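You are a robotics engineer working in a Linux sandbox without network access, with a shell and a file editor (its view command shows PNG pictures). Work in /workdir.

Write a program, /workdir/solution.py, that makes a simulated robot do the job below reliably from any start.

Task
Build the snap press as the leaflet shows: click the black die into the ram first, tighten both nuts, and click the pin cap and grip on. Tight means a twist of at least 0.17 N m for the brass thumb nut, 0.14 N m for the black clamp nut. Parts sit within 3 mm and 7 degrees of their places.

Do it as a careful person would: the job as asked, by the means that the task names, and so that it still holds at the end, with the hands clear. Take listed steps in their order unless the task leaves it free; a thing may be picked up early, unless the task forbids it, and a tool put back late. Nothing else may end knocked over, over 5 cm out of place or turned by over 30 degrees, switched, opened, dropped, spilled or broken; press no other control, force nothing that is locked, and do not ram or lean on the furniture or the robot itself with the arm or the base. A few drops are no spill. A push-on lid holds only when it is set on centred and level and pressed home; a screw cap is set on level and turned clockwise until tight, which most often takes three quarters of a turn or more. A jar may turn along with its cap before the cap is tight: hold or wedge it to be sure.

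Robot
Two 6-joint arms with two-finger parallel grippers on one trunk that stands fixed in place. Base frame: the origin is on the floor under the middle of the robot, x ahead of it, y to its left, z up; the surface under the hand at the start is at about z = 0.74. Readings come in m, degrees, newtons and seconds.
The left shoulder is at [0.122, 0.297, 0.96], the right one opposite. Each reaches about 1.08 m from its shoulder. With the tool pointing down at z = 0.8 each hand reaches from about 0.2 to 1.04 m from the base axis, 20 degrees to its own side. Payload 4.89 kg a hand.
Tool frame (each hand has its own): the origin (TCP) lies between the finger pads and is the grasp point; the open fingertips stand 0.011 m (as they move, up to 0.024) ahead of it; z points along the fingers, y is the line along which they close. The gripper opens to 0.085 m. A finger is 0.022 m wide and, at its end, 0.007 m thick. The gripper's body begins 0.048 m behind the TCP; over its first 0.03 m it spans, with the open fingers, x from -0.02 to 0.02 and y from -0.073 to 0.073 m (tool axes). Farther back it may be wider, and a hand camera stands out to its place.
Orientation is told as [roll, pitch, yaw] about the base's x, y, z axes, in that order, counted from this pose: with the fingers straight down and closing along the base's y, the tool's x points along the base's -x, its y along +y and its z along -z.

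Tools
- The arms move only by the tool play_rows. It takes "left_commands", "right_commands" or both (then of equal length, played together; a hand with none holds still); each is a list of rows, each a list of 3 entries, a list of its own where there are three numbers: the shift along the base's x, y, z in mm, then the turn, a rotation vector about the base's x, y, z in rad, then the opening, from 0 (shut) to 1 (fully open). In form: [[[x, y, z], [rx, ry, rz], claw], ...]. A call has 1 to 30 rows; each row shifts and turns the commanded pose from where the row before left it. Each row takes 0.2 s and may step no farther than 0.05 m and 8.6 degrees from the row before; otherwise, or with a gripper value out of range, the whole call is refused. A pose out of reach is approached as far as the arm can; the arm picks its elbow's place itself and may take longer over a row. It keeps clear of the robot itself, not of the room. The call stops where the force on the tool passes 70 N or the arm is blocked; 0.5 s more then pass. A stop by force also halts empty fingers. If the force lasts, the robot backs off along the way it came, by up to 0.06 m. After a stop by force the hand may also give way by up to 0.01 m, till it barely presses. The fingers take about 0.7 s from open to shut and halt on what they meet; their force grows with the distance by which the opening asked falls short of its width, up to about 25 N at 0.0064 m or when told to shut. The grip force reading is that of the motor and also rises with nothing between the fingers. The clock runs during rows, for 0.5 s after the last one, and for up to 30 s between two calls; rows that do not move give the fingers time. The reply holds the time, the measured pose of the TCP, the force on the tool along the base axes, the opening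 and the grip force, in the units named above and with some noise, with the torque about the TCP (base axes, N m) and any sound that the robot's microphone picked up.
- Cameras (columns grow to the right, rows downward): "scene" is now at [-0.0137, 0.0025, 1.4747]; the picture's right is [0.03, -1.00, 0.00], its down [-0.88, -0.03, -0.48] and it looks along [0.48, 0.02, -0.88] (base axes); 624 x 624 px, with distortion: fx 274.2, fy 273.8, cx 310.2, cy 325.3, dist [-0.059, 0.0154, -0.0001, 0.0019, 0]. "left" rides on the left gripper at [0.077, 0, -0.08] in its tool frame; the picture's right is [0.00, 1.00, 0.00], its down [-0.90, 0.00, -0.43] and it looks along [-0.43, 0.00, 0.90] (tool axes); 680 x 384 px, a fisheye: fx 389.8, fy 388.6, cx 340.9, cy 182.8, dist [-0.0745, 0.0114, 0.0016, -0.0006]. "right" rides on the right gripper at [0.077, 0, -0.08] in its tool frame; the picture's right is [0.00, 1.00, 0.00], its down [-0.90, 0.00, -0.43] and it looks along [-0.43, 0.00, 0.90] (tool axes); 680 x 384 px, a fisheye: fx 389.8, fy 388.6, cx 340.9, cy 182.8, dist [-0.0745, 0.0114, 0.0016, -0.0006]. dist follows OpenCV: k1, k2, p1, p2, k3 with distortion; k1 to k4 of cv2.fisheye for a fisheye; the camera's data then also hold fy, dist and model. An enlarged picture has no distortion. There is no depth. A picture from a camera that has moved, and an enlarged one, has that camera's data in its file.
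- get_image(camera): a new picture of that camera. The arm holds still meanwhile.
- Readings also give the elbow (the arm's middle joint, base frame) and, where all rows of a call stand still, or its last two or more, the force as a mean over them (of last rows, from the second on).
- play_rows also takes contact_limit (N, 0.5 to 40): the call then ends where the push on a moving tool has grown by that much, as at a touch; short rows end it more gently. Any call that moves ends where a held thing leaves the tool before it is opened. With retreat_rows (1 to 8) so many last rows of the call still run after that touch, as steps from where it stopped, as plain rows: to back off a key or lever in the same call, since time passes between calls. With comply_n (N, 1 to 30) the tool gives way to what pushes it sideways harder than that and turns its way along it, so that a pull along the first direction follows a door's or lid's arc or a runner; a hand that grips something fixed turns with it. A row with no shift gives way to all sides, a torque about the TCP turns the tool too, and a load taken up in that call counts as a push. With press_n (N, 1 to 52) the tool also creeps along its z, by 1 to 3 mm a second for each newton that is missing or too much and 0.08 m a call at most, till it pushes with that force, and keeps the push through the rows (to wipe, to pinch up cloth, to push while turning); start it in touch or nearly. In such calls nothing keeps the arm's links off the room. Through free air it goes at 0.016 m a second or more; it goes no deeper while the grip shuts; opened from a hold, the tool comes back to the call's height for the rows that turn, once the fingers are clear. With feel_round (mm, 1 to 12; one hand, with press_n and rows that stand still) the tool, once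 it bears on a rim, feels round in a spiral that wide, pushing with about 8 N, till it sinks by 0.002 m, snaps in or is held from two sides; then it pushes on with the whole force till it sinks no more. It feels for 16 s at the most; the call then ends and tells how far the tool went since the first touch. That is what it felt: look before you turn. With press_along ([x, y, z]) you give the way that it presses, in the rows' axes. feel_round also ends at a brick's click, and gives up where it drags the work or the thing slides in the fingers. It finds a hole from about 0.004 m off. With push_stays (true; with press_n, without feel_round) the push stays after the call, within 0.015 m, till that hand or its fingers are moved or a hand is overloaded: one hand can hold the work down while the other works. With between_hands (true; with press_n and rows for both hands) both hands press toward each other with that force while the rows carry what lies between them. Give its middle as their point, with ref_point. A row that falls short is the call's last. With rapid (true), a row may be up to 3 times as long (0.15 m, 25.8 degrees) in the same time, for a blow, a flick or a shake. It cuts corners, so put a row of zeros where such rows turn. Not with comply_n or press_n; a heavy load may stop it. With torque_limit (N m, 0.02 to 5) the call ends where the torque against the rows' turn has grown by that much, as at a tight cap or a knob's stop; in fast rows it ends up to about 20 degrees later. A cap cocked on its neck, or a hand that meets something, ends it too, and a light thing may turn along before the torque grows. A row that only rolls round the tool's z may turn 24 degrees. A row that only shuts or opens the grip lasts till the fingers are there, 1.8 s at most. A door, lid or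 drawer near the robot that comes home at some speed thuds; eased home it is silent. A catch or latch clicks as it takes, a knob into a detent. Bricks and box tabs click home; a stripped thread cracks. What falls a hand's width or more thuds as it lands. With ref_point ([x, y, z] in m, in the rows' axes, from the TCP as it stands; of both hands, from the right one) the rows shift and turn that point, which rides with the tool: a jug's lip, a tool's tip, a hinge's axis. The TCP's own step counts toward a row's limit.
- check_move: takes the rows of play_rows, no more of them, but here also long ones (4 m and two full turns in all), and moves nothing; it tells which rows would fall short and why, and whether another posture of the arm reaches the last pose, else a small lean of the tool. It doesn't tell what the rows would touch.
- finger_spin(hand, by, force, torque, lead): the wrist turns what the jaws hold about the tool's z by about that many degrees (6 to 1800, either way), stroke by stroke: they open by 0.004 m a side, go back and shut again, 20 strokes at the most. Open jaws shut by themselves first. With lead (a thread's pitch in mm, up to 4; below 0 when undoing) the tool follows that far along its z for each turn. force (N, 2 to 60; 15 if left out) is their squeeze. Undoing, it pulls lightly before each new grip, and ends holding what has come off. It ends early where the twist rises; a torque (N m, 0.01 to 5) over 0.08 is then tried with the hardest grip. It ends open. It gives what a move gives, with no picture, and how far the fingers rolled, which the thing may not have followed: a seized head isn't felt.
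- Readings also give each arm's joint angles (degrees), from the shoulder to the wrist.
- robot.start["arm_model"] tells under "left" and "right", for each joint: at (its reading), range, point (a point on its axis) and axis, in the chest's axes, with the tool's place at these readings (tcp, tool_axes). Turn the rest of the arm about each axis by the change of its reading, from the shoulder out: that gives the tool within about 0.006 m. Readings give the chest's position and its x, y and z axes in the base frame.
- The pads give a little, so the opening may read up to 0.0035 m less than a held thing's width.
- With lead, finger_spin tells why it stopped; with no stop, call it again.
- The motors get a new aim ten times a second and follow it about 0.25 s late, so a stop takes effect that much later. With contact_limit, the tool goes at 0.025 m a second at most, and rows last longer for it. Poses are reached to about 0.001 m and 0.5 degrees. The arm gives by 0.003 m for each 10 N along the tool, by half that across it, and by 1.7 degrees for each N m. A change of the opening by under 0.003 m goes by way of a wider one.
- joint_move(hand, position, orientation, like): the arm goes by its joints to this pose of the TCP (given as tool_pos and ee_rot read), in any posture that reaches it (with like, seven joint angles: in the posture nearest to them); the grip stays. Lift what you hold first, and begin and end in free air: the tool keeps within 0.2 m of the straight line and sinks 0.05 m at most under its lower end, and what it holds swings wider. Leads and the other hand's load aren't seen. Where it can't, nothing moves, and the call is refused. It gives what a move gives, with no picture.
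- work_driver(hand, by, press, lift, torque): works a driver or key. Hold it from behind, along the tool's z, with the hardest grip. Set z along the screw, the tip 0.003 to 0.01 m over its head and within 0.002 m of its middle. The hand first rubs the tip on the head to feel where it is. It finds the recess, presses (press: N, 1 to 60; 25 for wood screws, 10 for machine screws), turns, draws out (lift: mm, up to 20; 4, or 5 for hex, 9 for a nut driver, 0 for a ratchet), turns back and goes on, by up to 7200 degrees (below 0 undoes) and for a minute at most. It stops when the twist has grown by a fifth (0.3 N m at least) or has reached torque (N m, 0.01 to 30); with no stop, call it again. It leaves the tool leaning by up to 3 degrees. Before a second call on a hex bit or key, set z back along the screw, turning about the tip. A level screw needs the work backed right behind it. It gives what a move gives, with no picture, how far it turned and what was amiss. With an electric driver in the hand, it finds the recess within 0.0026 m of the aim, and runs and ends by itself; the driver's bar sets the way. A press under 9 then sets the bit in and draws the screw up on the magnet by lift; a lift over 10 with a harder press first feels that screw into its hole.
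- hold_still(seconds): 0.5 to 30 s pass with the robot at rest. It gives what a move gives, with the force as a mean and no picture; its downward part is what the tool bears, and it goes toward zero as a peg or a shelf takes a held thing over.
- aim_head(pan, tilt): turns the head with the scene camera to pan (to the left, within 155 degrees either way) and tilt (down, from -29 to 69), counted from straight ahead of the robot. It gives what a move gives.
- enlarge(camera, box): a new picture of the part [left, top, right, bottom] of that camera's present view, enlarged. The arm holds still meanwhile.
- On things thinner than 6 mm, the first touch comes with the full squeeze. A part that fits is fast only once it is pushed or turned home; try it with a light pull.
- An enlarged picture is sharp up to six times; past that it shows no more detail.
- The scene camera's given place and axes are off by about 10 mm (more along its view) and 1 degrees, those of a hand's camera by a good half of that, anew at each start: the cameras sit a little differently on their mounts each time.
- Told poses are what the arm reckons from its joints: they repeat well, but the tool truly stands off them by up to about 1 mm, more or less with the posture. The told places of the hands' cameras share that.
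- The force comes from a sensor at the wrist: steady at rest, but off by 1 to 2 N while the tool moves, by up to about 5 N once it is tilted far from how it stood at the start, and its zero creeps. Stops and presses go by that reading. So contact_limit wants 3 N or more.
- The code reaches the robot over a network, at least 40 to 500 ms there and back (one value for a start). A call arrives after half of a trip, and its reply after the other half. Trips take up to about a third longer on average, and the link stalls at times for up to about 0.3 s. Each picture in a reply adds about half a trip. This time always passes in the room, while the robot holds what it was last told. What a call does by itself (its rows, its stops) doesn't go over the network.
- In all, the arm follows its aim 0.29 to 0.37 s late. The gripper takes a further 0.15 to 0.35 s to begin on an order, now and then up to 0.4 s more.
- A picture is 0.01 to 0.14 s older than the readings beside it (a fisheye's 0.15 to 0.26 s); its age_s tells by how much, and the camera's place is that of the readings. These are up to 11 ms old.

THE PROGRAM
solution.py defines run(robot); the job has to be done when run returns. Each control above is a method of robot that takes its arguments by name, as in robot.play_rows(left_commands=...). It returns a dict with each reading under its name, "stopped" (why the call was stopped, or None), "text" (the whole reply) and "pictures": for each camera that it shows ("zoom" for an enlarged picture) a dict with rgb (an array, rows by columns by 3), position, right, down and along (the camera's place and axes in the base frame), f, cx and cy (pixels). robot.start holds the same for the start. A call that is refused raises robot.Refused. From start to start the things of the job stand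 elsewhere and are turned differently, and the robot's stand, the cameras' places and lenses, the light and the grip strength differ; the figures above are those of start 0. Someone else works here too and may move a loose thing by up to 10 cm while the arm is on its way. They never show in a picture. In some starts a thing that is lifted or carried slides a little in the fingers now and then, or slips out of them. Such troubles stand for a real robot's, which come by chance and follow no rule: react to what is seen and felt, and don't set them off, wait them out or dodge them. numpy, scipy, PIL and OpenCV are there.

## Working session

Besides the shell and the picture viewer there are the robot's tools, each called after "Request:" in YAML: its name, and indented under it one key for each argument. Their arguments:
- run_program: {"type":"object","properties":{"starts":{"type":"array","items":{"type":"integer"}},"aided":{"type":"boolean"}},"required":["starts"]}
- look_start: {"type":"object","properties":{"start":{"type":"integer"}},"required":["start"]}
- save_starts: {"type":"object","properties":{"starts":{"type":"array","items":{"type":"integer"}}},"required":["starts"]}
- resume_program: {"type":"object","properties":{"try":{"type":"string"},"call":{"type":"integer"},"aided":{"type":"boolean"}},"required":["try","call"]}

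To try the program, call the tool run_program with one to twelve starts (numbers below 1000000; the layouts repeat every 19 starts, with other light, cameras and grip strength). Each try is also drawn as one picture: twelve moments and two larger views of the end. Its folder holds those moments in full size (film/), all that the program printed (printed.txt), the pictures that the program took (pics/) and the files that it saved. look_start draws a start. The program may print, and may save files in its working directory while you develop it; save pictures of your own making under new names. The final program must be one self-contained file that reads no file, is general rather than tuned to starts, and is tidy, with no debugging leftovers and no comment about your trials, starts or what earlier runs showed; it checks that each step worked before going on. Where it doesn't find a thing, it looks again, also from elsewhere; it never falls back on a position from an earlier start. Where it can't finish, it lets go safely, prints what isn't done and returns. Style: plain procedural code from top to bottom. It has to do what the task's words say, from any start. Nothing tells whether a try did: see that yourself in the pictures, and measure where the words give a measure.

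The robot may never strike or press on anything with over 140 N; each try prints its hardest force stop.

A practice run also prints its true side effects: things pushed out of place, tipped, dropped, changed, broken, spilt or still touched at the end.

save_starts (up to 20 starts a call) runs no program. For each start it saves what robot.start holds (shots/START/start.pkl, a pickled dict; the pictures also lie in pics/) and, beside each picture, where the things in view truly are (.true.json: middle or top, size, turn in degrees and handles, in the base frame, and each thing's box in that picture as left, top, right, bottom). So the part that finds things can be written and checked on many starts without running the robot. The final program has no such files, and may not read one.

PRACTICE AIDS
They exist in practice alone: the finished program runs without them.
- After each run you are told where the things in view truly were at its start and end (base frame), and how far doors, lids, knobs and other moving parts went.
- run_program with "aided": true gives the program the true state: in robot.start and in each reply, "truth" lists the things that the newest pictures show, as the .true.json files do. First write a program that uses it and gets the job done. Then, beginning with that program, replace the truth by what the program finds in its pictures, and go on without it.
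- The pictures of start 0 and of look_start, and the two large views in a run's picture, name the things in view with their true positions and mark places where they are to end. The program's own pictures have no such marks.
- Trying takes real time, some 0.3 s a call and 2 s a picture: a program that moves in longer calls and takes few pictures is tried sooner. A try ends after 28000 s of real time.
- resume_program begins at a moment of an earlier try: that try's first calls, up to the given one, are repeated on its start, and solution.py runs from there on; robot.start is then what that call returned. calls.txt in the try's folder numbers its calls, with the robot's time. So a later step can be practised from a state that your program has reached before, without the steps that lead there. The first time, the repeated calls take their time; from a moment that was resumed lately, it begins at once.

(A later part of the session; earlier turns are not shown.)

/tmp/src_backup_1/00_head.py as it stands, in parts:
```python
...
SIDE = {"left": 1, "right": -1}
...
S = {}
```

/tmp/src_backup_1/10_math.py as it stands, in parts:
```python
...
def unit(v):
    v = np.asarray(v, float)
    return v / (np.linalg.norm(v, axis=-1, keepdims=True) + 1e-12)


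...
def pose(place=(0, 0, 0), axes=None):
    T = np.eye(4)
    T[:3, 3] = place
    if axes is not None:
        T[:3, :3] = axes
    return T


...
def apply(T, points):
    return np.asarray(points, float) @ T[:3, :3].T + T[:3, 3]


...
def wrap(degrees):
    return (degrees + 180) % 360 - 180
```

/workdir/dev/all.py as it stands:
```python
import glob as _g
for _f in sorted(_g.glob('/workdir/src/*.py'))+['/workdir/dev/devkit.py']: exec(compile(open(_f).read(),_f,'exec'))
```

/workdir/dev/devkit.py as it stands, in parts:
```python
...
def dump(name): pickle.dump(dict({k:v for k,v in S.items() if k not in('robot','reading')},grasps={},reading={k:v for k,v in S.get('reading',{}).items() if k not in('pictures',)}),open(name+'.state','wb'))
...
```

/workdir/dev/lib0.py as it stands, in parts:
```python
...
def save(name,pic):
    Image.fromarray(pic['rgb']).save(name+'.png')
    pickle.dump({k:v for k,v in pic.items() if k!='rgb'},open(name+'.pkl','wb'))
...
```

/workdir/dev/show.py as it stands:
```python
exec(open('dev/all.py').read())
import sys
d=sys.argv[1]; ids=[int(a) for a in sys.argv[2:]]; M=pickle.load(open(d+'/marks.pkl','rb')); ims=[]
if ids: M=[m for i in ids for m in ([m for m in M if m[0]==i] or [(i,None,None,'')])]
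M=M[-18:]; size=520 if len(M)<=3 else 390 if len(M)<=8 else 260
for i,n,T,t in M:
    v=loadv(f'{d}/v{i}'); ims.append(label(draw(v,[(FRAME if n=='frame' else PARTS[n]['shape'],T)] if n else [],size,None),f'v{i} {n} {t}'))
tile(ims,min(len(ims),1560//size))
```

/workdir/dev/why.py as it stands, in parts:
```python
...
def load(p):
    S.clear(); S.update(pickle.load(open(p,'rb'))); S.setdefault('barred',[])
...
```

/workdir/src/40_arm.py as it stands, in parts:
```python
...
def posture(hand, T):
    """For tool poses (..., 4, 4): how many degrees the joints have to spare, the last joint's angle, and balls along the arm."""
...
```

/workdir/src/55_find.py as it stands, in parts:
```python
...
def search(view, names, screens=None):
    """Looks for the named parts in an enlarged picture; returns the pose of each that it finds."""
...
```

```bash
cd /workdir; cat > /tmp/b.py <<'E'
exec(open('dev/all.py').read())
import matplotlib; matplotlib.use('Agg'); import matplotlib.pyplot as plt
E
python3 /tmp/b.py; cat > /tmp/b.py <<'E'
exec(open('dev/all.py').read())
out,S['arm']=pickle.load(open('runs/045_start0/body.pkl','rb'))
def joints(hand,T):
    arm, mirror = S["arm"][hand], np.array([1, -SIDE[hand], 1])
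    x, z = T[..., :3, 0] * mirror, T[..., :3, 2] * mirror
    w = (T[..., :3, 3] - arm["base"]) * mirror - arm["tool"] * z
    far = np.hypot(w[..., 0], w[..., 1])
    pan = np.arctan2(w[..., 1], w[..., 0]) - np.arcsin(np.minimum(arm["aside"] / far, 1))
    out = np.stack([np.cos(pan), np.sin(pan), 0 * pan], -1)
    n = np.cross(Z, out); a = unit(np.cross(n, z))
    w1 = w + arm["wrist"] * a - arm["aside"] * n
    reach = np.linalg.norm(w1, axis=-1)
    elbow = np.arccos(np.clip((reach ** 2 - arm["upper"] ** 2 - arm["fore"] ** 2) / (2 * arm["upper"] * arm["fore"]), -1, 1))
    lift = np.arctan2((w1 * out).sum(-1), w1[..., 2]) - np.arctan2(arm["fore"] * np.sin(elbow), arm["upper"] + arm["fore"] * np.cos(elbow))
    j4=np.degrees(np.arctan2(z@out,z[2])-lift-elbow)
    return np.array([np.degrees(pan),np.degrees(lift),np.degrees(elbow),wrap(j4),np.degrees(np.arcsin(z@n)),posture(hand,T)[1],far])
R=[]
for hand,path,k,t in out:
    m=re.search(r'\(row (\d+): ([^;)]*)',t); i=int(m[1])-1 if m else len(path)
    for j,T in enumerate(path[:i+1]):
        R.append((hand,T,m[2] if j==i else 'ok',posture(hand,T)[0],joints(hand,T),posture(hand,T)[2]*[1,SIDE[hand],1]))
pickle.dump(R,open('/tmp/R.pkl','wb'))
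for r in R:
    if r[2]!='ok' and r[3]>0 and r[5][:,0].min()>230 and 'other' not in r[2]: print(r[0][0],r[2][:8],r[4].round())
ok=np.array([r[4] for r in R if r[2]=='ok']); print(ok.min(0),ok.max(0))
E
python3 /tmp/b.py | sort -k2,3 | sed 's/  */ /g'
```

```text
[-121.56 -85.62 20.19 -94.47 -75. -176.92 133.83] [ 85.31 95.7 160.4 172.34 86.5 177.15 900.44]
l joint 4 [ 1. 58. 141. -94. -2. -168. 290.]
l joint 4 [ -6. 58. 141. -107. -5. 13. 274.]
l joint 4 [ 11. 78. 118. -105. 16. 71. 335.]
l joint 4 [ 2. 61. 129. -97. -56. -59. 334.]
l joint 4 [ 9. 71. 131. -96. -17. -33. 312.]
l joint 4 [ -20. 67. 139. -113. 3. 99. 263.]
l joint 4 [ -25. 70. 117. -94. -5. -127. 383.]
l joint 4 [ -25. 75. 138. -108. 15. -37. 260.]
l joint 4 [ -39. 79. 114. -100. 37. -14. 365.]
l joint 4 [ -8. 69. 121. -97. 16. -5. 360.]
l joint 4 [ 12. 60. 144. -97. 24. 16. 274.]
l joint 4 [ 27. 77. 113. -97. -13. 14. 378.]
l joint 4 [ 34. 74. 112. -94. 18. -33. 394.]
l joint 4 [-20. 72. 118. -98. -1. -70. 365.]
l joint 4 [-24. 52. 149. -95. 27. 163. 259.]
r joint 4 [ -1. 79. 117. -103. -43. -142. 342.]
r joint 4 [ 2. 35. 154. -96. 51. 3. 233.]
r joint 4 [ 6. 57. 133. -98. -34. 47. 321.]
r joint 4 [ -15. 51. 142. -101. -11. -143. 281.]
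r joint 4 [ -25. 55. 146. -108. 34. 90. 253.]
r joint 4 [ -32. 77. 116. -101. 21. 163. 357.]
l the arm [ 8. 53. 133. -93. -51. -116. 330.]
l the arm [ 33. 35. 98. 36. -59. -133. 644.]
l the arm [ -11. 28. 102. 44. -60. -122. 616.]
l the arm [ -7. 39. 100. 50. -60. 51. 637.]
l the arm [ 23. 52. 130. -61. -59. 46. 398.]
l the arm [ 30. 48. 120. -1. -59. 77. 512.]
l the arm [ 47. 76. 32. 121. -66. 52. 859.]
l the arm [ 48. 64. 69. 34. -59. 79. 779.]
l the arm [ 52. 61. 41. 73. -60. 56. 865.]
l the arm [ 55. 71. 73. -48. -69. 35. 657.]
l the arm [ 63. 77. 59. -41. -68. 14. 707.]
r the arm [ 17. 56. 77. 105. -61. -123. 706.]
r the arm [ 33. 48. 92. 47. -60. -109. 681.]
r the arm [ 22. 68. 117. -92. -56. 49. 388.]
r the arm [ 46. 58. 102. -66. -59. -1. 517.]
r the arm [ 62. 50. 71. 74. -59. 30. 771.]Traceback (most recent call last):
  File "/tmp/b.py", line 2, in <module>
    import matplotlib; matplotlib.use('Agg'); import matplotlib.pyplot as plt
    ^^^^^^^^^^^^^^^^^
ModuleNotFoundError: No module named 'matplotlib'
```

```bash
cd /workdir; cat > /tmp/c.py <<'E'
import pickle,numpy as np
np.set_printoptions(precision=0,suppress=True,linewidth=200)
R=pickle.load(open('/tmp/R.pkl','rb'))
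R=[r for r in R if r[4][3]>-90 and r[4][4]>-54 and r[3]>-8 and 'joint' not in r[2] and "can't" not in r[2]]
B=np.array([r[5] for r in R]); kind=np.array([0 if r[2]=='ok' else 1 if 'body' in r[2] else 2 for r in R]); sp=np.array([r[3] for r in R])
print(np.bincount(kind))
# picture: ball 3/1 of failing vs ok
from PIL import Image; import cv2
im=np.full((900,1500,3),255,np.uint8)
for k,(lo,hi) in enumerate(((600,850),(850,950),(950,1030),(1030,1120),(1120,1400))):
    for kk,col in ((0,(170,200,170)),(1,(255,0,0)),(2,(0,0,255))):
        for b in B[kind==kk]:
            pts=b if kk==0 else [b[np.argmin(b[:,0]+0.0*abs(b[:,1]))]]
            for p in pts:
                if lo<p[2]<=hi and -80<p[0]<330: cv2.circle(im,(int(300*k+ (p[0]+60)*0.7),int(540-p[1]*0.7)),2+(kk>0),col,-1)
    for x in (0,100,200,300): cv2.line(im,(int(300*k+(x+60)*.7),0),(int(300*k+(x+60)*.7),900),(0,0,0),1)
    for y in (-420,-200,0,200,420): cv2.line(im,(300*k,int(540-y*.7)),(300*k+290,int(540-y*.7)),(0,0,0),1)
    cv2.putText(im,f'{lo}-{hi}',(300*k+50,880),0,0.6,(0,0,0),2)
Image.fromarray(im).save('pics/a.png')
E
python3 /tmp/c.py
```

```text
[11928   272    52]
```

View /workdir/pics/a.png

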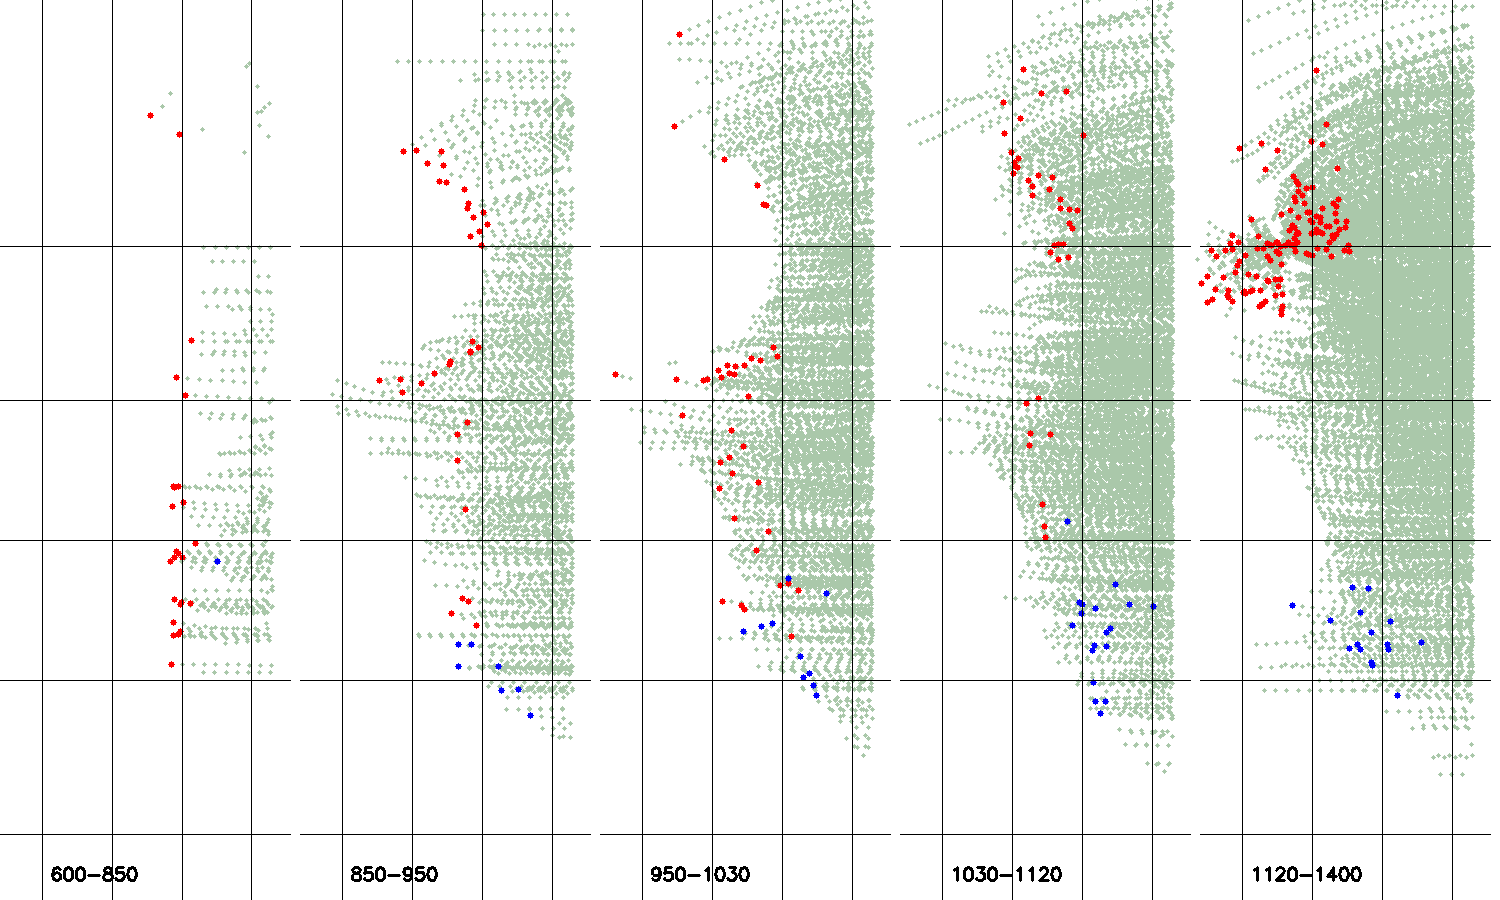

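```bash
cd /workdir; cat > /tmp/c.py <<'E'
exec(open('dev/all.py').read())
np.set_printoptions(precision=0,suppress=True,linewidth=200)
R=pickle.load(open('/tmp/R.pkl','rb'))
R=[r for r in R if r[4][3]>-90 and r[4][4]>-54 and r[4][6]>159 and 16<r[4][2]<160 and r[4][1]>-60 and 'joint' not in r[2] and "can't" not in r[2]]
B=np.array([r[5] for r in R]); kind=np.array([0 if r[2]=='ok' else 1 if 'body' in r[2] else 2 for r in R]); J=np.array([r[4] for r in R])
P=np.array([apply(r[1],[[80,0,-100],[0,55,-70],[0,-55,-70],[0,0,-10]])*[1,SIDE[r[0]],1] for r in R])
A=np.concatenate([B,P],1); rad=np.r_[np.full(8,60),np.full(4,25)]
print(np.bincount(kind))
def gap(p):
    xs,zs,xb,zb,rb,zo=p
    x,y,z=A[...,0],A[...,1],A[...,2]
    g1=np.hypot((x-xs).clip(0),(z-zs).clip(0))-rad
    g2=np.hypot((x-xb).clip(0),(z-zb).clip(0))-rad
    g3=np.hypot((np.hypot(x-60,y-420)-rb).clip(0),(z-zo).clip(0))-rad
    return np.minimum(np.minimum(g1,g2),g3).min(1)
def loss(p):
    g=gap(p); return 6*(1/(1+np.exp(-g[kind==1]/4))).sum()+(1/(1+np.exp(g[kind==0]/4))).sum()
from scipy.optimize import differential_evolution as de
r=de(loss,[(100,180),(700,900),(20,140),(850,1150),(50,120),(900,1200)],maxiter=25,popsize=8,seed=0); p=r.x; g=gap(p)
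print(p,r.fun,'missed',(g[kind==1]>0).sum(),'false',(g[kind==0]<0).sum())
for i in np.flatnonzero((kind==1)&(g>0)): print(R[i][0][0],'%.0f'%g[i],J[i],(R[i][1][:3,3]*[1,SIDE[R[i][0]],1]),'ball',B[i][B[i][:,0].argmin()])
o=np.hypot(B[...,0]-60,B[...,1]+420).min(1); print('other',np.sort(o[kind==2]), (o[kind==0]<310).sum())
E
python3 /tmp/c.py
```

```text
[12190   184    54]
[ 164.  820.   20.  850.   61. 1049.] 760.8987591607823 missed 88 false 184
l 74 [-80. -31. 130. 121.   5.  46. 279.] [ 230.  481. 1013.] ball [  69.  471. 1281.]
l 17 [  -8.   46.  159.  -83.   22. -138.  234.] [470. 253. 864.] ball [197. 440. 901.]
l 65 [-63. -54. 148.  86.   0. -87. 198.] [246. 487. 940.] ball [  27.  356. 1189.]
l 18 [ 26.  15. 160. -14.  58.  17. 274.] [166.  -8. 893.] ball [132. 236. 981.]
l 64 [-23. -54. 149.  85.   0. 107. 198.] [246. 352. 931.] ball [  -6.  392. 1183.]
l 9 [ 40.   2. 151.  27.  -0. -85. 321.] [198. 130. 793.] ball [ 121.  194. 1035.]
l 58 [-70.  25. 144.  99.  21.  77. 291.] [278. 373. 851.] ball [ 141.  638. 1075.]
l 81 [-70. -27. 129. 128.   9.  44. 290.] [ 246.  433. 1027.] ball [  86.  492. 1283.]
l 84 [-80. -54. 140. 138.  27.  86. 178.] [ 294.  346. 1010.] ball [  48.  349. 1227.]
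l 22 [-53.  33. 160. -35.  46. 106. 272.] [486. 476. 816.] ball [146. 535. 935.]
l 157 [ 81.  -2. 121.  77. -48. 138. 444.] [ 166.   52. 1016.] ball [ -20.   76. 1199.]
l 23 [-75. -16. 154.  86.  26.  31. 253.] [310. 421. 850.] ball [  77.  483. 1163.]
l 5 [-68.   6. 160.  24.  17.  72. 273.] [326. 525. 757.] ball [ 102.  523. 1116.]
l 9 [ 57.  17. 127.  36.  -0. -13. 473.] [198. -33. 807.] ball [ 143.   51. 1049.]
l 8 [-76. -46. 157.  69.   0.  17. 209.] [230. 542. 874.] ball [  48.  372. 1158.]
l 95 [ -69.   -9.  136.  112.   11. -174.  328.] [262. 445. 935.] ball [ 115.  565. 1213.]
l 22 [ 50.   7. 141.  44. -17. 134. 382.] [214. 139. 805.] ball [ 126.  135. 1052.]
l 5 [ 38.   5. 160.  -5.   5. -20. 270.] [214. 105. 810.] ball [  89.  228. 1004.]
l 60 [-29. -56. 142.  94.   0. -82. 192.] [246. 370. 984.] ball [  -9.  382. 1218.]
l 84 [-62.  24. 140. 104.  16.  83. 316.] [262. 373. 863.] ball [ 178.  640. 1085.]
l 58 [-79. -24. 130. 123.  -6.  -9. 302.] [ 182.  485. 1008.] ball [  78.  512. 1272.]
l 85 [ 83.  13. 139. -11. -50.  69. 383.] [166. -29. 970.] ball [ -39.  124. 1028.]
l 53 [-55.  -0. 150.  88.  18.  33. 280.] [262. 342. 839.] ball [ 137.  531. 1147.]
l 7 [ 67.  23. 120.  77. -34. -21. 498.] [198.  96. 822.] ball [  94.   -3. 1041.]
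l 49 [ -48.   24.  148.   95.   29. -143.  268.] [262. 267. 850.] ball [ 202.  578. 1075.]
l 5 [-48. -48. 158.  71.   0. -83. 203.] [262. 444. 872.] ball [  21.  377. 1152.]
l 7 [-79. -13. 157.  64.  88. -52. 260.] [ 470.  564. 1003.] ball [  72.  483. 1152.]
l 57 [-40. -24. 149. 108.  36. -28. 250.] [278. 244. 926.] ball [ 101.  454. 1193.]
l 34 [-69. -59. 154.  56.  29.  95. 177.] [ 374.  529. 1005.] ball [  27.  337. 1154.]
l 16 [ -49.  -57.  157.   80.    0. -153.  186.] [246. 430. 882.] ball [   3.  354. 1144.]
l 38 [-74.  14. 147.  94.   9.  21. 288.] [230. 396. 843.] ball [ 113.  602. 1114.]
l 23 [ -84.  -47.  155.  103.   41. -169.  201.] [358. 445. 924.] ball [  55.  372. 1167.]
l 23 [   5.  -53.  148.   87.  -20. -118.  202.] [198. 357. 948.] ball [  -5.  425. 1190.]
l 4 [ 77.  30. 121.  16. -38.  29. 518.] [ 198. -104.  821.] ball [ 21.  -2. 985.]
l 10 [ -12.   52.  156.  -70.  -30. -139.  262.] [422. 481. 787.] ball [208. 451. 875.]
l 60 [ -95.  -55.  148.   87.    0. -115.  198.] [182. 575. 940.] ball [  57.  465. 1182.]
l 60 [ -75.  -10.  134.  144.   17. -118.  288.] [ 262.  390. 1049.] ball [ 100.  569. 1224.]
l 20 [  7.  46. 159. -65. -33. -46. 255.] [406. 373. 808.] ball [183. 269. 899.]
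l 21 [-88. -52. 156.  77.   0. -59. 198.] [198. 562. 888.] ball [  58.  351. 1157.]
l 9 [ 13.   6. 159. -17.  54. -60. 266.] [278.  28. 934.] ball [ 169.  256. 1003.]
l 104 [-69. -23. 136. 139.  31.  28. 264.] [ 310.  353. 1040.] ball [  93.  503. 1244.]
l 16 [  8.  48. 158. -61. -20. -43. 261.] [406. 322. 766.] ball [184. 268. 894.]
l 7 [ 55.  19. 139.   3.   4. -75. 401.] [198. -43. 806.] ball [ 112.  110. 1000.]
l 83 [-49. -59. 147.  92.   0. 121. 186.] [246. 429. 952.] ball [   2.  353. 1190.]
l 53 [-102.  -34.  134.  127.   16.  -92.  255.] [ 246.  505. 1011.] ball [  28.  567. 1242.]
l 65 [ -71.  -58.  150.  107.   36. -111.  185.] [342. 393. 956.] ball [  33.  340. 1178.]
l 47 [ -71.    8.  145.  100.   27. -115.  297.] [310. 396. 871.] ball [ 121.  594. 1135.]
l 27 [  -4.  -57.  155.   95.   38. -142.  187.] [166. 145. 926.] ball [ -23.  414. 1153.]
l 4 [ 11.   5. 160. -34.  -8. -66. 245.] [422. 251. 926.] ball [ 166.  400. 1119.]
l 92 [ -94.  -36.  133.  129.   21. -132.  245.] [ 278.  478. 1026.] ball [  50.  556. 1254.]
l 9 [ 59.  20. 122.  38.  -0. -31. 505.] [198. -66. 806.] ball [ 146.   20. 1048.]
l 3 [ 46.  10. 146.  24.  -0. 103. 362.] [198.  85. 779.] ball [ 128.  157. 1021.]
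l 36 [-14. -50. 153.  77.   0. -76. 207.] [246. 328. 903.] ball [   5.  406. 1172.]
l 50 [-88. -58. 142.  95.   0. -79. 187.] [198. 547. 981.] ball [  58.  334. 1212.]
l 69 [ -79.   12.  130.  126.   13. -160.  357.] [262. 479. 957.] ball [ 107.  671. 1159.]
l 53 [  41.   31.  144.  -81.  -52. -133.  294.] [ 406.  194. 1025.] ball [164. 151. 933.]
l 25 [ 22. -41. 146.  96. -46. 138. 236.] [198. 408. 983.] ball [  49.  425. 1208.]
l 5 [ 15.  52. 159. -77.  21. 141. 244.] [358. 111. 802.] ball [155. 255. 885.]
l 18 [  11.  -55.  149.   91.  -19. -149.  195.] [166. 343. 936.] ball [ -14.  435. 1182.]
l 22 [-71.  44. 159. -11.  59.  37. 276.] [454. 516. 765.] ball [106. 556. 905.]
l 38 [-43. -19. 152.  93.  24. -99. 257.] [262. 292. 869.] ball [ 106.  463. 1175.]
l 7 [ 47.   6. 144.  58. -31. -18. 356.] [214. 240. 815.] ball [ 126.  152. 1046.]
l 6 [-82. -49. 157.  71.   0.  29. 203.] [214. 553. 873.] ball [  52.  362. 1153.]
r 11 [-74.  14. 158.  67.   3.  78. 245.] [198. 375. 775.] ball [  99.  554. 1099.]
r 55 [-19. -53. 147.  87.   0. -75. 201.] [246. 343. 949.] ball [  -3.  398. 1197.]
r 60 [ 79.   9. 134.  41. -50.  49. 424.] [182.  44. 904.] ball [ -16.   98. 1067.]
r 40 [-67. -49. 152.  77.   0. -98. 208.] [246. 514. 907.] ball [  38.  369. 1175.]
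r 34 [-70. -59. 154.  84.   0.  36. 185.] [230. 493. 900.] ball [  29.  336. 1154.]
r 57 [-82. -43. 149. 101.  30.  -4. 221.] [326. 462. 931.] ball [  56.  394. 1195.]
r 2 [ -65.  -47.  158.   83.   15. -171.  203.] [278. 424. 860.] ball [  37.  371. 1153.]
r 12 [  9.  17. 158.  45. -49. -92. 270.] [198. 447. 789.] ball [194. 262. 975.]
r 79 [ 83.  13. 126.  44. -50. -73. 471.] [166. -13. 917.] ball [ -29.   55. 1079.]
r 36 [  3. -55. 154.  89. -19. 163. 193.] [166. 358. 904.] ball [ -17.  424. 1162.]
r 78 [-104.  -41.  129.  128.   17.   -3.  235.] [ 246.  522. 1046.] ball [  33.  529. 1292.]
r 63 [-54. -54. 132. 119.  11.  27. 189.] [ 246.  367. 1035.] ball [  15.  357. 1266.]
r 18 [  81.   39.  119.  -65.  -49. -124.  439.] [ 198. -141. 1020.] ball [ -8.  -9. 928.]
r 3 [ 27.  -4. 159.  25.  -0. -40. 274.] [214. 193. 788.] ball [ 125.  238. 1030.]
r 74 [-54. -56. 142. 129.  38. -76. 179.] [ 294.  260. 1010.] ball [  13.  355. 1215.]
r 89 [-68. -58. 133. 105.   0.  95. 180.] [ 230.  481. 1044.] ball [  25.  334. 1257.]
r 82 [ -88.  -59.  144.  101.   19. -160.  183.] [278. 518. 979.] ball [  57.  328. 1204.]
r 96 [-114.  -31.  138.  109.   20.   34.  270.] [214. 601. 964.] ball [  -3.  559. 1208.]
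r 40 [ -9. -60. 140. 100.   0. -62. 179.] [198. 306. 999.] ball [ -36.  405. 1221.]
r 22 [ 25.  38. 160. -89. -36.  82. 221.] [390. 271. 952.] ball [132. 237. 920.]
r 28 [-51. -58. 144.  94.   0. -59. 187.] [246. 437. 969.] ball [   5.  352. 1203.]
r 1 [  4.  54. 156. -68. -35. 115. 261.] [406. 399. 779.] ball [195. 275. 873.]
r 9 [ 60.  22. 119.  39.  -0. -81. 521.] [198. -83. 807.] ball [ 148.    4. 1049.]
r 49 [ -71.  -57.  142.   95.    0. -128.  189.] [230. 504. 984.] ball [  33.  341. 1216.]
r 38 [-58. -39. 151. 106.  50. -49. 220.] [374. 319. 957.] ball [  54.  410. 1186.]
other [219. 224. 226. 226. 230. 233. 236. 237. 237. 239. 239. 240. 244. 244. 247. 253. 254. 255. 258. 258. 259. 259. 262. 263. 263. 264. 265. 267. 267. 268. 271. 274. 274. 274. 275. 277. 291. 293. 293.
 294. 296. 303. 307. 314. 314. 314. 318. 329. 343. 346. 347. 355. 372. 373.] 331
```

```bash
cd /workdir; cat > /tmp/c.py <<'E'
exec(open('dev/why.py').read())
load('runs/044_start9/step2.state')
T=pose(apply(S['press'],[-39,-0.6,56.7]),np.array([[.5,0,.866],[0,1,0],[.866,0,-.5]]).T*[1,1,1])
T[:3,1]=np.cross(T[:3,2],T[:3,0])
print(posture('left',T))
R=pickle.load(open('/tmp/R.pkl','rb'))
B=np.array([r[5] for r in R]); ok=np.array([r[2]=='ok' for r in R])
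b=B[ok].reshape(-1,3)
for z in range(740,1120,20):
    s=b[(b[:,2]>z)&(b[:,2]<=z+20)&(abs(b[:,1])<260)]
    print(z,np.sort(s[:,0])[:6].round() if len(s) else '')
E
python3 /tmp/c.py
```

```text
(np.float64(18.753732095500993), np.float64(-153.246267904499), array([[286.17,  49.76, 899.94],
       [238.54,  49.76, 927.44],
       [216.22,  72.27, 888.77],
       [193.89,  94.78, 850.11],
       [242.84, 143.35, 850.08],
       [288.99, 189.12, 850.08],
       [288.23, 189.89, 908.87],
       [287.46, 190.66, 967.65]]))
740 [210. 212. 225. 225. 229. 240.]
760 [204. 208. 220. 224. 231. 235.]
780 [210. 212. 213. 215. 226. 228.]
800 [207. 209. 216. 219. 220. 223.]
820 [199. 201. 204. 205. 205. 210.]
840 [194. 197. 203. 203. 208. 208.]
860 [ 94. 101. 108. 116. 123. 127.]
880 [-14.  -1.  13.  26.  27.  36.]
900 [-33. -20.  -7.  -2.   4.   7.]
920 [-9. -5.  5.  5.  7.  9.]
940 [-26. -24. -23. -17. -17. -12.]
960 [-28. -15.  -4.  -3.  -2.  -2.]
980 [-45. -31. -20. -19. -17. -12.]
1000 [-57. -32. -24. -19. -15.  -9.]
1020 [-54. -39. -26. -25. -24. -13.]
1040 [-24. -20. -17. -17. -14.  -8.]
1060 [-50. -34. -18. -17.  -9.  -7.]
1080 [-13. -13.  -9.  -2.  -1.   3.]
1100 [-20. -17. -16. -13.  -9.  -8.]
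```

```bash
cd /workdir; grep -n -A200 "== 10 put" runs/044_start6/log.txt | grep -v -E '^[0-9]+-( {2}File| {4}|Traceback|Runtime)' | sed 's/  */ /g' | cut -c1-210 | head -75
```

```text
103: [398 979s] == 10 put the ram through the spring True
104- [398 979s] plan pin (13.2, [('right', 45), ('right', 35), ('right', 5), ('right', 15)]) 30.3s
105- [401 1010s] loose pin v70 l 1.15 moved 1.0 [-0.92 -0.22 0.37] at [ -30.83 -176.21 18.42] tilt 90.1
106- [406 1018s] in hand pin v71 l 0.93 mid [-18.18 -0.25 9.82] d [ 0.43 -0.25 0.15] [ 0.1 0.2 -0.1] op 7.6 Fz -0.4 tool [-0.53 0.91 -0.54]
107- [409 1024s] in hand pin v72 l 0.99 mid [-18.12 -0.53 9.88] d [ 0.06 -0.28 0.06] [ 0.15 -0.2 -0.15] op 7.9 Fz -0.3 tool [ 0.17 -0.46 0.46]
108- [417 1037s] loose pin v73 l 0.90 moved 0.7 [ 0.14 -0.58 -0.27] at [-149.99 -157.32 3.56] tilt 80.3
109- [417 1037s] plan pin (3.1, [('right', 5), ('right', 15)]) 0.4s
110- [417 1037s] plan cap (9.5, [('left', 0), ('left', 0), ('left', 45), ('left', 45)]) 1.2s
111- [424 1059s] loose cap v74 l 1.26 moved 1.6 [-1.56 0.43 0.07] at [-125.56 -265.59 0.07] tilt 0.0
112- [429 1067s] in hand cap v75 l 1.20 mid [-0.25 -0.76 18.81] d [-0.06 -0.76 0.27] [-0.06 -0.64 0. ] op 19.4 Fz -1.0 tool [ 0.05 -0.2 -0.24]
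113- [431 1070s] play_rows left {} at [-124.34 -263.4 204.91] F [ 0.9 -0.4 0.2] M [ 0.08 0.14 -0.01] op 11.2 {'stopped': 'stopped in row 8 (left hand): the held thing left '}
114-LOST cap 11.2
115- [431 1070s] SEEK ['cap']
116- [442 1080s] sought {'cap': ([-131.0, -256.0, 10.0], 90, 1.08)}
117- [442 1080s] plan cap (13.5, [('left', 0), ('left', 0), ('left', 60), ('left', 60)]) 5.3s
118- [446 1102s] loose cap v84 l 1.12 moved 1.8 [-1.52 0.7 0.03] at [-132.21 -255.5 10.03] tilt 90.0
119- [451 1110s] in hand cap v85 l 1.13 mid [ 0.66 -0.76 18.6 ] d [-0.34 -0.76 -0.08] [ 0. 0.27 -0.12] op 20.2 Fz -0.3 tool [-0.09 -0.16 -0.11]
120- [455 1119s] in hand cap v86 l 1.22 mid [ 0.49 -0.96 18.59] d [-0.17 -0.21 -0.01] [0. 0.27 0.01] op 20.2 Fz 0.0 tool [-0.72 0.33 -0.21]
121- [466 1136s] loose cap v87 l 1.21 moved 2.9 [ 2.24 -1.53 0.72] at [ 33.91 158.04 10.02] tilt 90.0
122- [466 1136s] plan cap (8.5, [('left', 60), ('left', 60)]) 3.9s
123- [466 1136s] plan lever (3.5, [('left', 15), ('left', 16)]) 3.7s
124- [470 1155s] loose lever v88 l 1.10 moved 1.2 [-0.45 -0.89 -0.31] at [ 69.7 -110.89 21.64] tilt 0.0
125- [475 1163s] in hand lever v89 l 1.14 mid [-20.81 -0.42 19.77] d [-0.38 -0.42 0.15] [-0.03 -0.1 -0.01] op 11.9 Fz -3.2 tool [ 0.44 0.87 -0.14]
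126- [475 1163s] vantage lever [ 70.23 -44.64 35.15] tool z [ 0.27 -0. -0.96] x [-0.96 -0.01 -0.27]
127- [478 1170s] in hand lever v90 l 1.14 mid [-20.95 -0.29 19.99] d [-0.13 0.13 0.22] [-0.02 -0.06 -0.19] op 11.9 Fz -1.4 tool [ 0.23 -0.47 -0.07]
128- [479 1170s] sight head v91 s 0.83 n 98 d seat [-0.87 1.3 -0.06] [-0.06 -0.05 -0.22]
129- [485 1181s] play_rows left {'contact_limit': 4} at [-126.25 0.41 172.51] F [-1. 1.2 -1. ] M [-0.18 0.05 -0.07] op 11.9 {'stopped': 'stopped in row 6 (left hand): the force on the too'}
130- [490 1191s] play_rows left {'contact_limit': 4} at [-122.24 0.89 171.61] F [-1.1 0.7 -1.3] M [-0.13 -0.07 -0.04] op 11.9 {}
131- [491 1194s] play_rows left {'contact_limit': 8} at [-103.45 0.19 172.61] F [-1. 0.7 -1.6] M [-0.1 -0.08 -0.04] op 11.9 {}
132- [495 1202s] fit head v92 [-48.66 -1.33 73.1 ] d [ 1.38 -0.47 -1.15] [ 0.03 -0.49 0.06]
133- [495 1202s] fit lever v92 [-13.25 -1.12 158.82] d [-0.41 -0. -1.45] [ 0.01 -0.03 0.02]
134- [497 1205s] fit head v93 [-48.48 -1.27 72.89] d [ 0.18 0.06 -0.21] [ 0.01 -0.2 0.04]
135- [497 1205s] fit lever v93 [-11.98 -1.07 154.95] d [0.07 0.01 0.03] [0. 0.03 0.01]
136- [497 1205s] plan pin (7.1, [('right', 10), ('right', 15)]) 3.5s
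137- [500 1214s] loose pin v94 l 0.95 moved 0.3 [ 0.14 -0.28 -0.14] at [-149.86 -157.58 3.39] tilt 80.3
138- [505 1223s] in hand pin v95 l 1.08 mid [13.32 -0.64 18.28] d [ 0.33 -0.64 -0.14] [0. 0.48 0.16] op 19.4 Fz -0.3 tool [-0.01 -0.18 0.03]
139- [505 1223s] vantage pin [43.28 35.23 23.35] tool z [-0.26 -0.02 -0.97] x [-0.01 1. -0.02]
140- [509 1233s] in hand pin v96 l 1.18 mid [13.33 -0.7 18.25] d [ 0. -0.06 -0.03] [-0. -0.4 -0.23] op 19.4 Fz -0.1 tool [-0.9 0.5 -0.03]
141- [510 1233s] sight head v97 s 0.70 n 207 d seat [-0.67 -0.23 0.12] [ 0.13 -0.06 0.05]
142- [516 1249s] slid pin True off [0.1 2.23 1.09] origin [-12.77 25.13 155.83] load [ 0.47 -1.24 0.57]
143- [519 1254s] == 11 pin the lever to the head True
144- [519 1254s] plan cap (9.2, [('left', 60), ('left', 61)]) 4.0s
145- [523 1268s] loose cap v98 l 1.24 moved 1.2 [-0.34 -1.13 0.03] at [ 33.54 156.93 10.05] tilt 90.0
146- [528 1276s] in hand cap v99 l 1.23 mid [-4.58 -0.39 21.01] d [-1.02 -0.39 -0.35] [-0.04 -0.32 0.02] op 20.2 Fz 0.8 tool [0.52 0.36 0.64]
147- [528 1276s] vantage cap [0. 0. 0.] tool z [ 0.13 -0.87 -0.48] x [-0.22 -0.5 0.84]
148-TROUBLE 533 the left hand finds no clear way
165- [536 1297s] in hand cap v100 l 1.26 mid [-4.9 -0.39 21.14] d [-0.32 0. 0.13] [-0.01 -1.95 0.01] op 19.4 Fz 0.8 tool [0.75 0.46 0.4 ]
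166- [548 1315s] loose cap v101 l 1.24 moved 1.6 [-0.77 -0.09 1.37] at [-17.53 289.71 10.07] tilt 90.0
167- [556 1337s] plan cap (4.1, [('left', 15), ('left', 15)]) 0.8s
168- [559 1343s] loose cap v102 l 1.24 moved 0.8 [ 0.35 0.74 -0.02] at [-17.16 290.44 10.05] tilt 90.0
169- [564 1351s] in hand cap v103 l 1.15 mid [ 4.99 -0.08 20.54] d [ 0.05 -0.08 -0.09] [ 0.01 -0.78 -0.03] op 20.2 Fz 0.4 tool [ 0.38 0.31 -0.34]
170- [564 1351s] vantage cap [0. 0. 0.] tool z [ 0. -0.27 -0.96] x [ 0. -0.96 0.27]
171- [567 1357s] in hand cap v104 l 1.17 mid [ 5.01 0.04 20.39] d [ 0.01 0.12 -0.15] [-0. -0.25 -0.01] op 20.2 Fz 0.9 tool [ 0.01 0.72 -0.15]
172- [568 1357s] sight head v105 s 0.82 n 133 d seat [0.61 1.3 0.09] [ 0.07 0.03 -0.04]
173- [572 1367s] play_rows left {'contact_limit': 10} at [-11.78 31.31 174.31] F [2. 7.6 2.1] M [0.09 0.06 0. ] op 20.2 {}
174- [574 1370s] slid cap True off [ 0.43 -1.66 0.97] origin [-11.85 12.54 155.81] load [ 0.52 1.36 -0.58]
175- [588 1390s] vantage cap [0. 0. 0.] tool z [ 0. -0.28 -0.96] x [ 0. -0.96 0.28]
176- [591 1393s] in hand cap v106 l 1.18 mid [ 4.89 0.09 20.2 ] d [-0.12 0.05 -0.19] [-0.01 -1.24 0.02] op 20.2 Fz 1.7 tool [ 0.2 0.32 -0.27]
177- [592 1393s] sight head v107 s 0.55 n 162 d seat [ 0.05 -2.77 0.26] [ 0.67 -0.02 0.24]
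178- [596 1403s] play_rows left {'contact_limit': 10} at [-11.69 30. 173.61] F [ 1.6 10.2 2.3] M [ 0.25 0.05 -0.03] op 20.2 {}
179- [599 1408s] slid cap True off [ 0.71 -0.5 1.46] origin [-11.53 10.92 156.57] load [-0.05 0.74 -1.17]
180- [612 1426s] vantage cap [0. 0. 0.] tool z [ 0. -0.29 -0.96] x [ 0.01 -0.96 0.29]
181- [615 1429s] in hand cap v108 l 1.18 mid [ 4.9 0.19 20.04] d [ 0.01 0.1 -0.17] [ 0. -0.96 -0.01] op 20.2 Fz 0.8 tool [ 0.11 0.15 -0. ]
182- [616 1429s] sight head v109 s 0.69 n 164 d seat [-0.2 -1.25 0.2 ] [ 0.49 -0. 0.05]
183- [618 1436s] play_rows left {'contact_limit': 10} at [-12.09 28.91 173.51] F [2. 8.7 1.7] M [ 0.24 0.18 -0.07] op 20.2 {}
184- [621 1440s] slid cap True off [-0.28 -0.71 0.78] origin [-12.74 9.47 156.09] load [-0.74 2.92 -0.13]
185- [635 1460s] vantage cap [0. 0. 0.] tool z [ 0.01 -0.29 -0.96] x [ 0.01 -0.96 0.29]
186- [638 1463s] in hand cap v110 l 1.19 mid [ 4.94 0.26 19.89] d [ 0.03 0.07 -0.14] [ 0. -0.56 -0.01] op 20.2 Fz 1.1 tool [ 0.13 0.22 -0.05]
187- [639 1463s] sight head v111 s 0.73 n 200 d seat [ 0.03 -1.27 0.1 ] [0.1 0.01 0.04]
188- [643 1473s] play_rows left {'contact_limit': 10} at [-12.2 27.31 173.41] F [0.8 9.5 2.1] M [ 0.15 -0.01 -0.03] op 20.2 {}
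189- [646 1478s] slid cap True off [ 0.12 -0.69 0.41] origin [-12.3 8.21 155.82] load [-0.4 1.21 -0.25]
190- [661 1499s] vantage cap [0. 0. 0.] tool z [ 0.01 -0.3 -0.95] x [ 0.01 -0.95 0.3 ]
191- [664 1502s] in hand cap v112 l 1.19 mid [ 4.89 0.34 19.71] d [-0.05 0.08 -0.18] [ 0.01 -0.37 -0.03] op 20.2 Fz 1.1 tool [-0.18 0.05 -0.28]
192- [665 1502s] sight head v113 s 0.75 n 183 d seat [ 0.01 -1.36 0.1 ] [0.04 0.01 0.05]
193- [669 1512s] play_rows left {'contact_limit': 10} at [-11.61 25.7 173.41] F [1.2 9.6 1.1] M [ 0.18 0.07 -0.08] op 20.2 {}
```

```bash
cd /workdir; grep -n -A60 "== 9 stand" runs/044_start10/log.txt | grep -v -E '^[0-9]+-( {2}File| {4}|Traceback|Runtime)' | sed 's/  */ /g' | cut -c1-230 | head -34; echo; grep -n -A40 "== 9 stand" runs/044_start1/log.txt | grep -v -E '^[0-9]+-( {2}File| {4}|Traceback|Runtime)' | sed 's/  */ /g' | cut -c1-230 | head -26
```

```text
93: [356 916s] == 9 stand the spring on the head True
94- [356 916s] plan ram with die (11.2, [('left', 60), ('left', 34), ('left', 41), ('left', 45)]) 7.9s
95- [359 932s] loose ram with die v58 l 1.02 moved 1.0 [ 0.8 0.56 -0.18] at [ 9.32 167.11 -0.11] tilt 0.1
96- [364 940s] in hand ram with die v59 l 1.17 mid [ 2.32 -1.19 18.4 ] d [-0.66 -1.19 -0.9 ] [-0.27 -0.19 -0.48] op 15.9 Fz -1.6 tool [0.58 0.43 0.68]
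97- [367 946s] in hand ram with die v60 l 1.16 mid [ 2.4 -1.25 18.28] d [ 0.08 -0.07 -0.12] [ 0.09 -0.04 0.15] op 15.9 Fz -0.1 tool [ 0.02 0.04 -0.46]
98- [368 948s] play_rows left {'contact_limit': 7} at [ 2.76 164.59 35.13] F [ 0.7 -0.8 1.4] M [0.01 0.12 0.1 ] op 15.6 {'stopped': 'stopped in row 7 (left hand): the force on the too', 'heard': 'pop'}
99- [371 952s] loose ram with die v61 l 0.67 moved 1.8 [-1.71 -0.03 -0.3 ] at [ 40.28 186.13 19.83] tilt 92.6
100-TROUBLE 371 a latch came undone as the ram with die was set down
113- [374 962s] plan ram with die (3.2, [('right', 48), ('right', 45)]) 0.0s
114- [378 973s] loose ram with die v62 l 0.68 moved 1.1 [ 0.87 -0.35 0.09] at [ 41.08 185.89 19.93] tilt 92.7
115- [383 981s] in hand ram with die v63 l 0.55 mid [13.35 -0.47 17.07] d [11.45 -0.47 1.62] [-0.12 -5.44 -0.22] op 15.6 Fz 0.4 tool [-0.13 0.01 0.15]
116- [386 990s] in hand ram with die v64 l 1.22 mid [ 8.44 -0.83 23.34] d [-4.9 -0.36 6.28] [-0.14 3.81 -0.15] op 15.6 Fz -5.3 tool [ 0.22 -0.17 -0.59]
117- [394 1004s] loose ram with die v65 l 1.17 moved 2.1 [-0.19 -0.71 -1.84] at [-120.91 -145.38 0.11] tilt 0.2
118- [394 1004s] plan black die (0.8, [('right', 0), ('right', 0)]) 15.0s
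119- [397 1018s] loose black die v66 l 1.26 moved 0.3 [ 0.01 -0.1 0.23] at [-121. -145.63 63.34] tilt 0.1
120- [402 1027s] in hand black die v67 l 1.00 mid [-0.7 -0.82 19.14] d [-0.25 -0.82 -0.05] [0. 0.52 0. ] op 14.7 Fz -1.1 tool [0.14 0.12 0.22]
121- [402 1027s] vantage black die [0. 0. 0.] tool z [ 0.01 0.01 -1. ] x [-0.97 -0.26 -0.01]
122- [405 1030s] in hand black die v68 l 1.08 mid [-0.64 -1.09 19.04] d [ 0.07 -0.27 -0.1 ] [-0.07 0.09 0. ] op 14.7 Fz -0.5 tool [-0.41 0.18 0.12]
123- [406 1030s] loose ram v69 l 1.18 moved 0.2 [-0.13 -0.02 -0.06] at [-121.09 -145.47 0.05] tilt 0.0
124- [408 1037s] play_rows right {'contact_limit': 10} at [-121.87 -144.4 96.93] F [-0.7 0. 7.6] M [ 0. 0.01 -0.01] op 14.7 {'heard': 'snap'}
125- [410 1040s] slid black die True off [ 0.38 0.37 -0.65] origin [-120.7 -145.07 62.4 ] load [ 0.16 -0.22 0.15]
126- [413 1044s] confirm black die v70 s 0.93 n 86 [-120.56 -145.55 62.98] off seat [ 0.52 -0.12 -0.07] tilt 0.1 yaw -0.1
127- [413 1044s] plan ram with die (11.2, [('right', 60), ('right', 34), ('left', 41), ('left', 45)]) 5.3s
128- [416 1054s] loose ram with die v71 l 1.12 moved 0.8 [ 0.73 0.17 -0.01] at [-120.36 -145.22 0.04] tilt 0.1
129- [421 1063s] in hand ram with die v72 l 1.22 mid [ 2.61 -1.01 19.73] d [ 0.09 -1.01 -0.15] [-0.44 -0.13 -0.74] op 15.6 Fz -6.4 tool [ 0. 0.18 -0.41]
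130- [424 1071s] in hand ram with die v73 l 1.21 mid [ 2.68 -1.06 19.77] d [ 0.07 -0.05 0.04] [0.02 0.09 0.04] op 15.6 Fz 0.2 tool [ 0.02 -0.05 0.3 ]
131- [435 1090s] loose ram with die v74 l 1.19 moved 2.4 [ 0.14 -0.2 -1.01] at [ 42.06 187.15 13.51] tilt 94.0
132- [435 1090s] plan ram with die (4.7, [('left', 41), ('left', 45)]) 1.6s
133- [442 1112s] loose ram with die v75 l 0.82 moved 2.3 [-0.92 1.12 0.17] at [ 40.7 189. 13.71] tilt 94.1
134- [447 1122s] in hand ram with die v76 l 1.14 mid [18.72 -0.68 40.87] d [-0.74 -0.68 -0.22] [-0.49 0.05 0.5 ] op 25.5 Fz -1.9 tool [ 0.1 -0.03 -0.11]
135- [447 1122s] vantage ram with die [0. 0. 0.] tool z [ 0.61 -0.36 -0.7 ] x [-0.61 0.35 -0.71]
136- [451 1131s] in hand ram with die v77 l 0.92 mid [19.51 -0.93 42.48] d [ 0.79 -0.25 1.61] [ 0.14 -1.19 -0.14] op 25.5 Fz 0.3 tool [-0.54 0.11 0.09]
137- [452 1131s] sight head v78 s 0.75 n 170 d seat [-0.58 0.07 -0.15] [-0.03 -0.1 0.07]
138- [456 1146s] play_rows left {'contact_limit': 8} at [-63.96 7.31 190.83] F [ 0.8 -0.1 0.6] M [0.22 0.35 0. ] op 25.5 {}

91: [346 877s] == 9 stand the spring on the head True
92- [346 877s] plan ram with die (11.2, [('left', 60), ('left', 34), ('left', 41), ('left', 45)]) 7.0s
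93- [349 889s] loose ram with die v57 l 1.06 moved 1.7 [ 1.34 0.54 -0.59] at [-68.6 288.32 -0.54] tilt 0.3
94- [354 898s] in hand ram with die v58 l 0.93 mid [ 3.34 -1.59 19.37] d [-0.21 -1.59 -0.46] [-0.75 0.46 -1.31] op 16.0 Fz -2.5 tool [ 0.5 -0.15 0.07]
95- [357 903s] in hand ram with die v59 l 1.02 mid [ 2.98 -1.45 19.97] d [-0.36 0.14 0.6 ] [-0.33 -0.25 -0.57] op 16.0 Fz -2.1 tool [-0.22 -0.09 0.18]
96- [365 916s] loose ram with die v60 l 1.06 moved 4.1 [ 1.26 2.2 -1.83] at [ 42.37 190.29 14.29] tilt 94.3
97- [365 916s] plan ram with die (4.7, [('left', 41), ('left', 45)]) 2.1s
98- [368 923s] loose ram with die v61 l 1.03 moved 1.1 [-0.44 0.55 -0.39] at [ 42.08 190.63 13.73] tilt 94.0
99- [373 932s] in hand ram with die v62 l 1.19 mid [17.57 -1.09 40.31] d [-1.23 -1.09 -0.14] [-0.36 0.29 0.38] op 25.6 Fz -2.3 tool [ 0.48 -0.33 0.34]
100- [373 932s] vantage ram with die [-7.92 56.46 -0.14] tool z [ 0.62 -0.36 -0.7 ] x [-0.61 0.35 -0.71]
101- [376 940s] in hand ram with die v63 l 0.92 mid [17.25 -1.04 40.65] d [-0.32 0.05 0.34] [-0.14 0.13 0.14] op 25.6 Fz -1.8 tool [-0.84 0.4 0.69]
102- [377 940s] sight head v64 s 0.60 n 161 d seat [-0.7 -0.25 -0.07] [ 0.06 -0.09 -0.18]
103- [381 948s] play_rows left {'contact_limit': 8} at [-63.72 7.48 230.03] F [ 0.9 -0.5 0.6] M [ 0.08 0.01 -0.06] op 25.6 {'stopped': 'stopped in row 7 (left hand): the force on the too'}
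104- [382 950s] play_rows left {'contact_limit': 11.2} at [-62.91 7.68 228.33] F [ 1.1 -0.7 -2.7] M [ 0.09 0.01 -0.04] op 25.6 {'stopped': 'stopped in row 7 (left hand): the force on the too'}
105- [383 962s] play_rows left {'press_n': 8, 'press_along': [0.0071, 0.0048, -1.0], 'feel_round': 3} at [-63.91 7.78 151.83] F [ 0.36 -0.26 1.72] M [ 0.07 0. -0.06] op 25.6 {'the left tool went since the first touch': '[-0.0004, 
106- [384 979s] play_rows left {'press_n': 8, 'press_along': [0.0071, 0.0048, -1.0], 'feel_round': 3} at [-65.51 9.19 150.43] F [-0.24 -1.5 5.4 ] M [ 0.13 0.02 -0.05] op 25.6 {'the left tool went since the first touch': '[-0.0014,
107- [386 982s] slid ram with die True off [-1.67 1.82 -0.43] origin [-51.39 -0.23 147.42] load [ 0.38 -0.99 2.25]
108-TROUBLE 387 the black die came unlatched on its way in
116- [391 996s] in hand ram with die v65 l 0.97 mid [17.01 -1.54 40.05] d [-0.24 -0.5 -0.6 ] [ 0.43 1.14 -0.44] op 25.6 Fz -2.3 tool [ 0.89 -0.17 -0.09]
117- [405 1019s] loose ram with die v66 l 0.93 moved 2.6 [-0.92 -0.52 0.83] at [ 9.9 318.24 13.56] tilt 94.1
118- [407 1027s] plan ram with die (3.9, [('left', 34), ('left', 60)]) 0.0s
119- [410 1034s] loose ram with die v67 l 0.87 moved 1.0 [-0.57 -0.47 0.35] at [ 9.19 317.99 13.92] tilt 94.1
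120- [415 1043s] in hand ram with die v68 l 0.71 mid [14.07 -0.03 22.95] d [11.86 -0.03 3.08] [ 0.07 41.24 0.07] op 16.0 Fz -2.3 tool [-0.18 -0.34 -0.14]
121- [418 1048s] in hand ram with die v69 l 0.75 mid [13.38 -0.37 23.02] d [-0.69 -0.34 0.07] [-0.25 5.09 -0.07] op 16.0 Fz -1.6 tool [ 0.72 -0.03 -0.3 ]
122- [433 1073s] loose ram with die v71 l 0.72 moved 99.9 [ -9.04 4.77 -23.57] at [ -1.07 302.18 13.7 ] tilt 94.1
123- [433 1073s] plan ram with die (4.2, [('left', 34), ('left', 60)]) 0.0s
```

```bash
cd /workdir; python3 dev/show.py runs/044_start10 59 60 61 62 73 74
```

```text
(no output)
```

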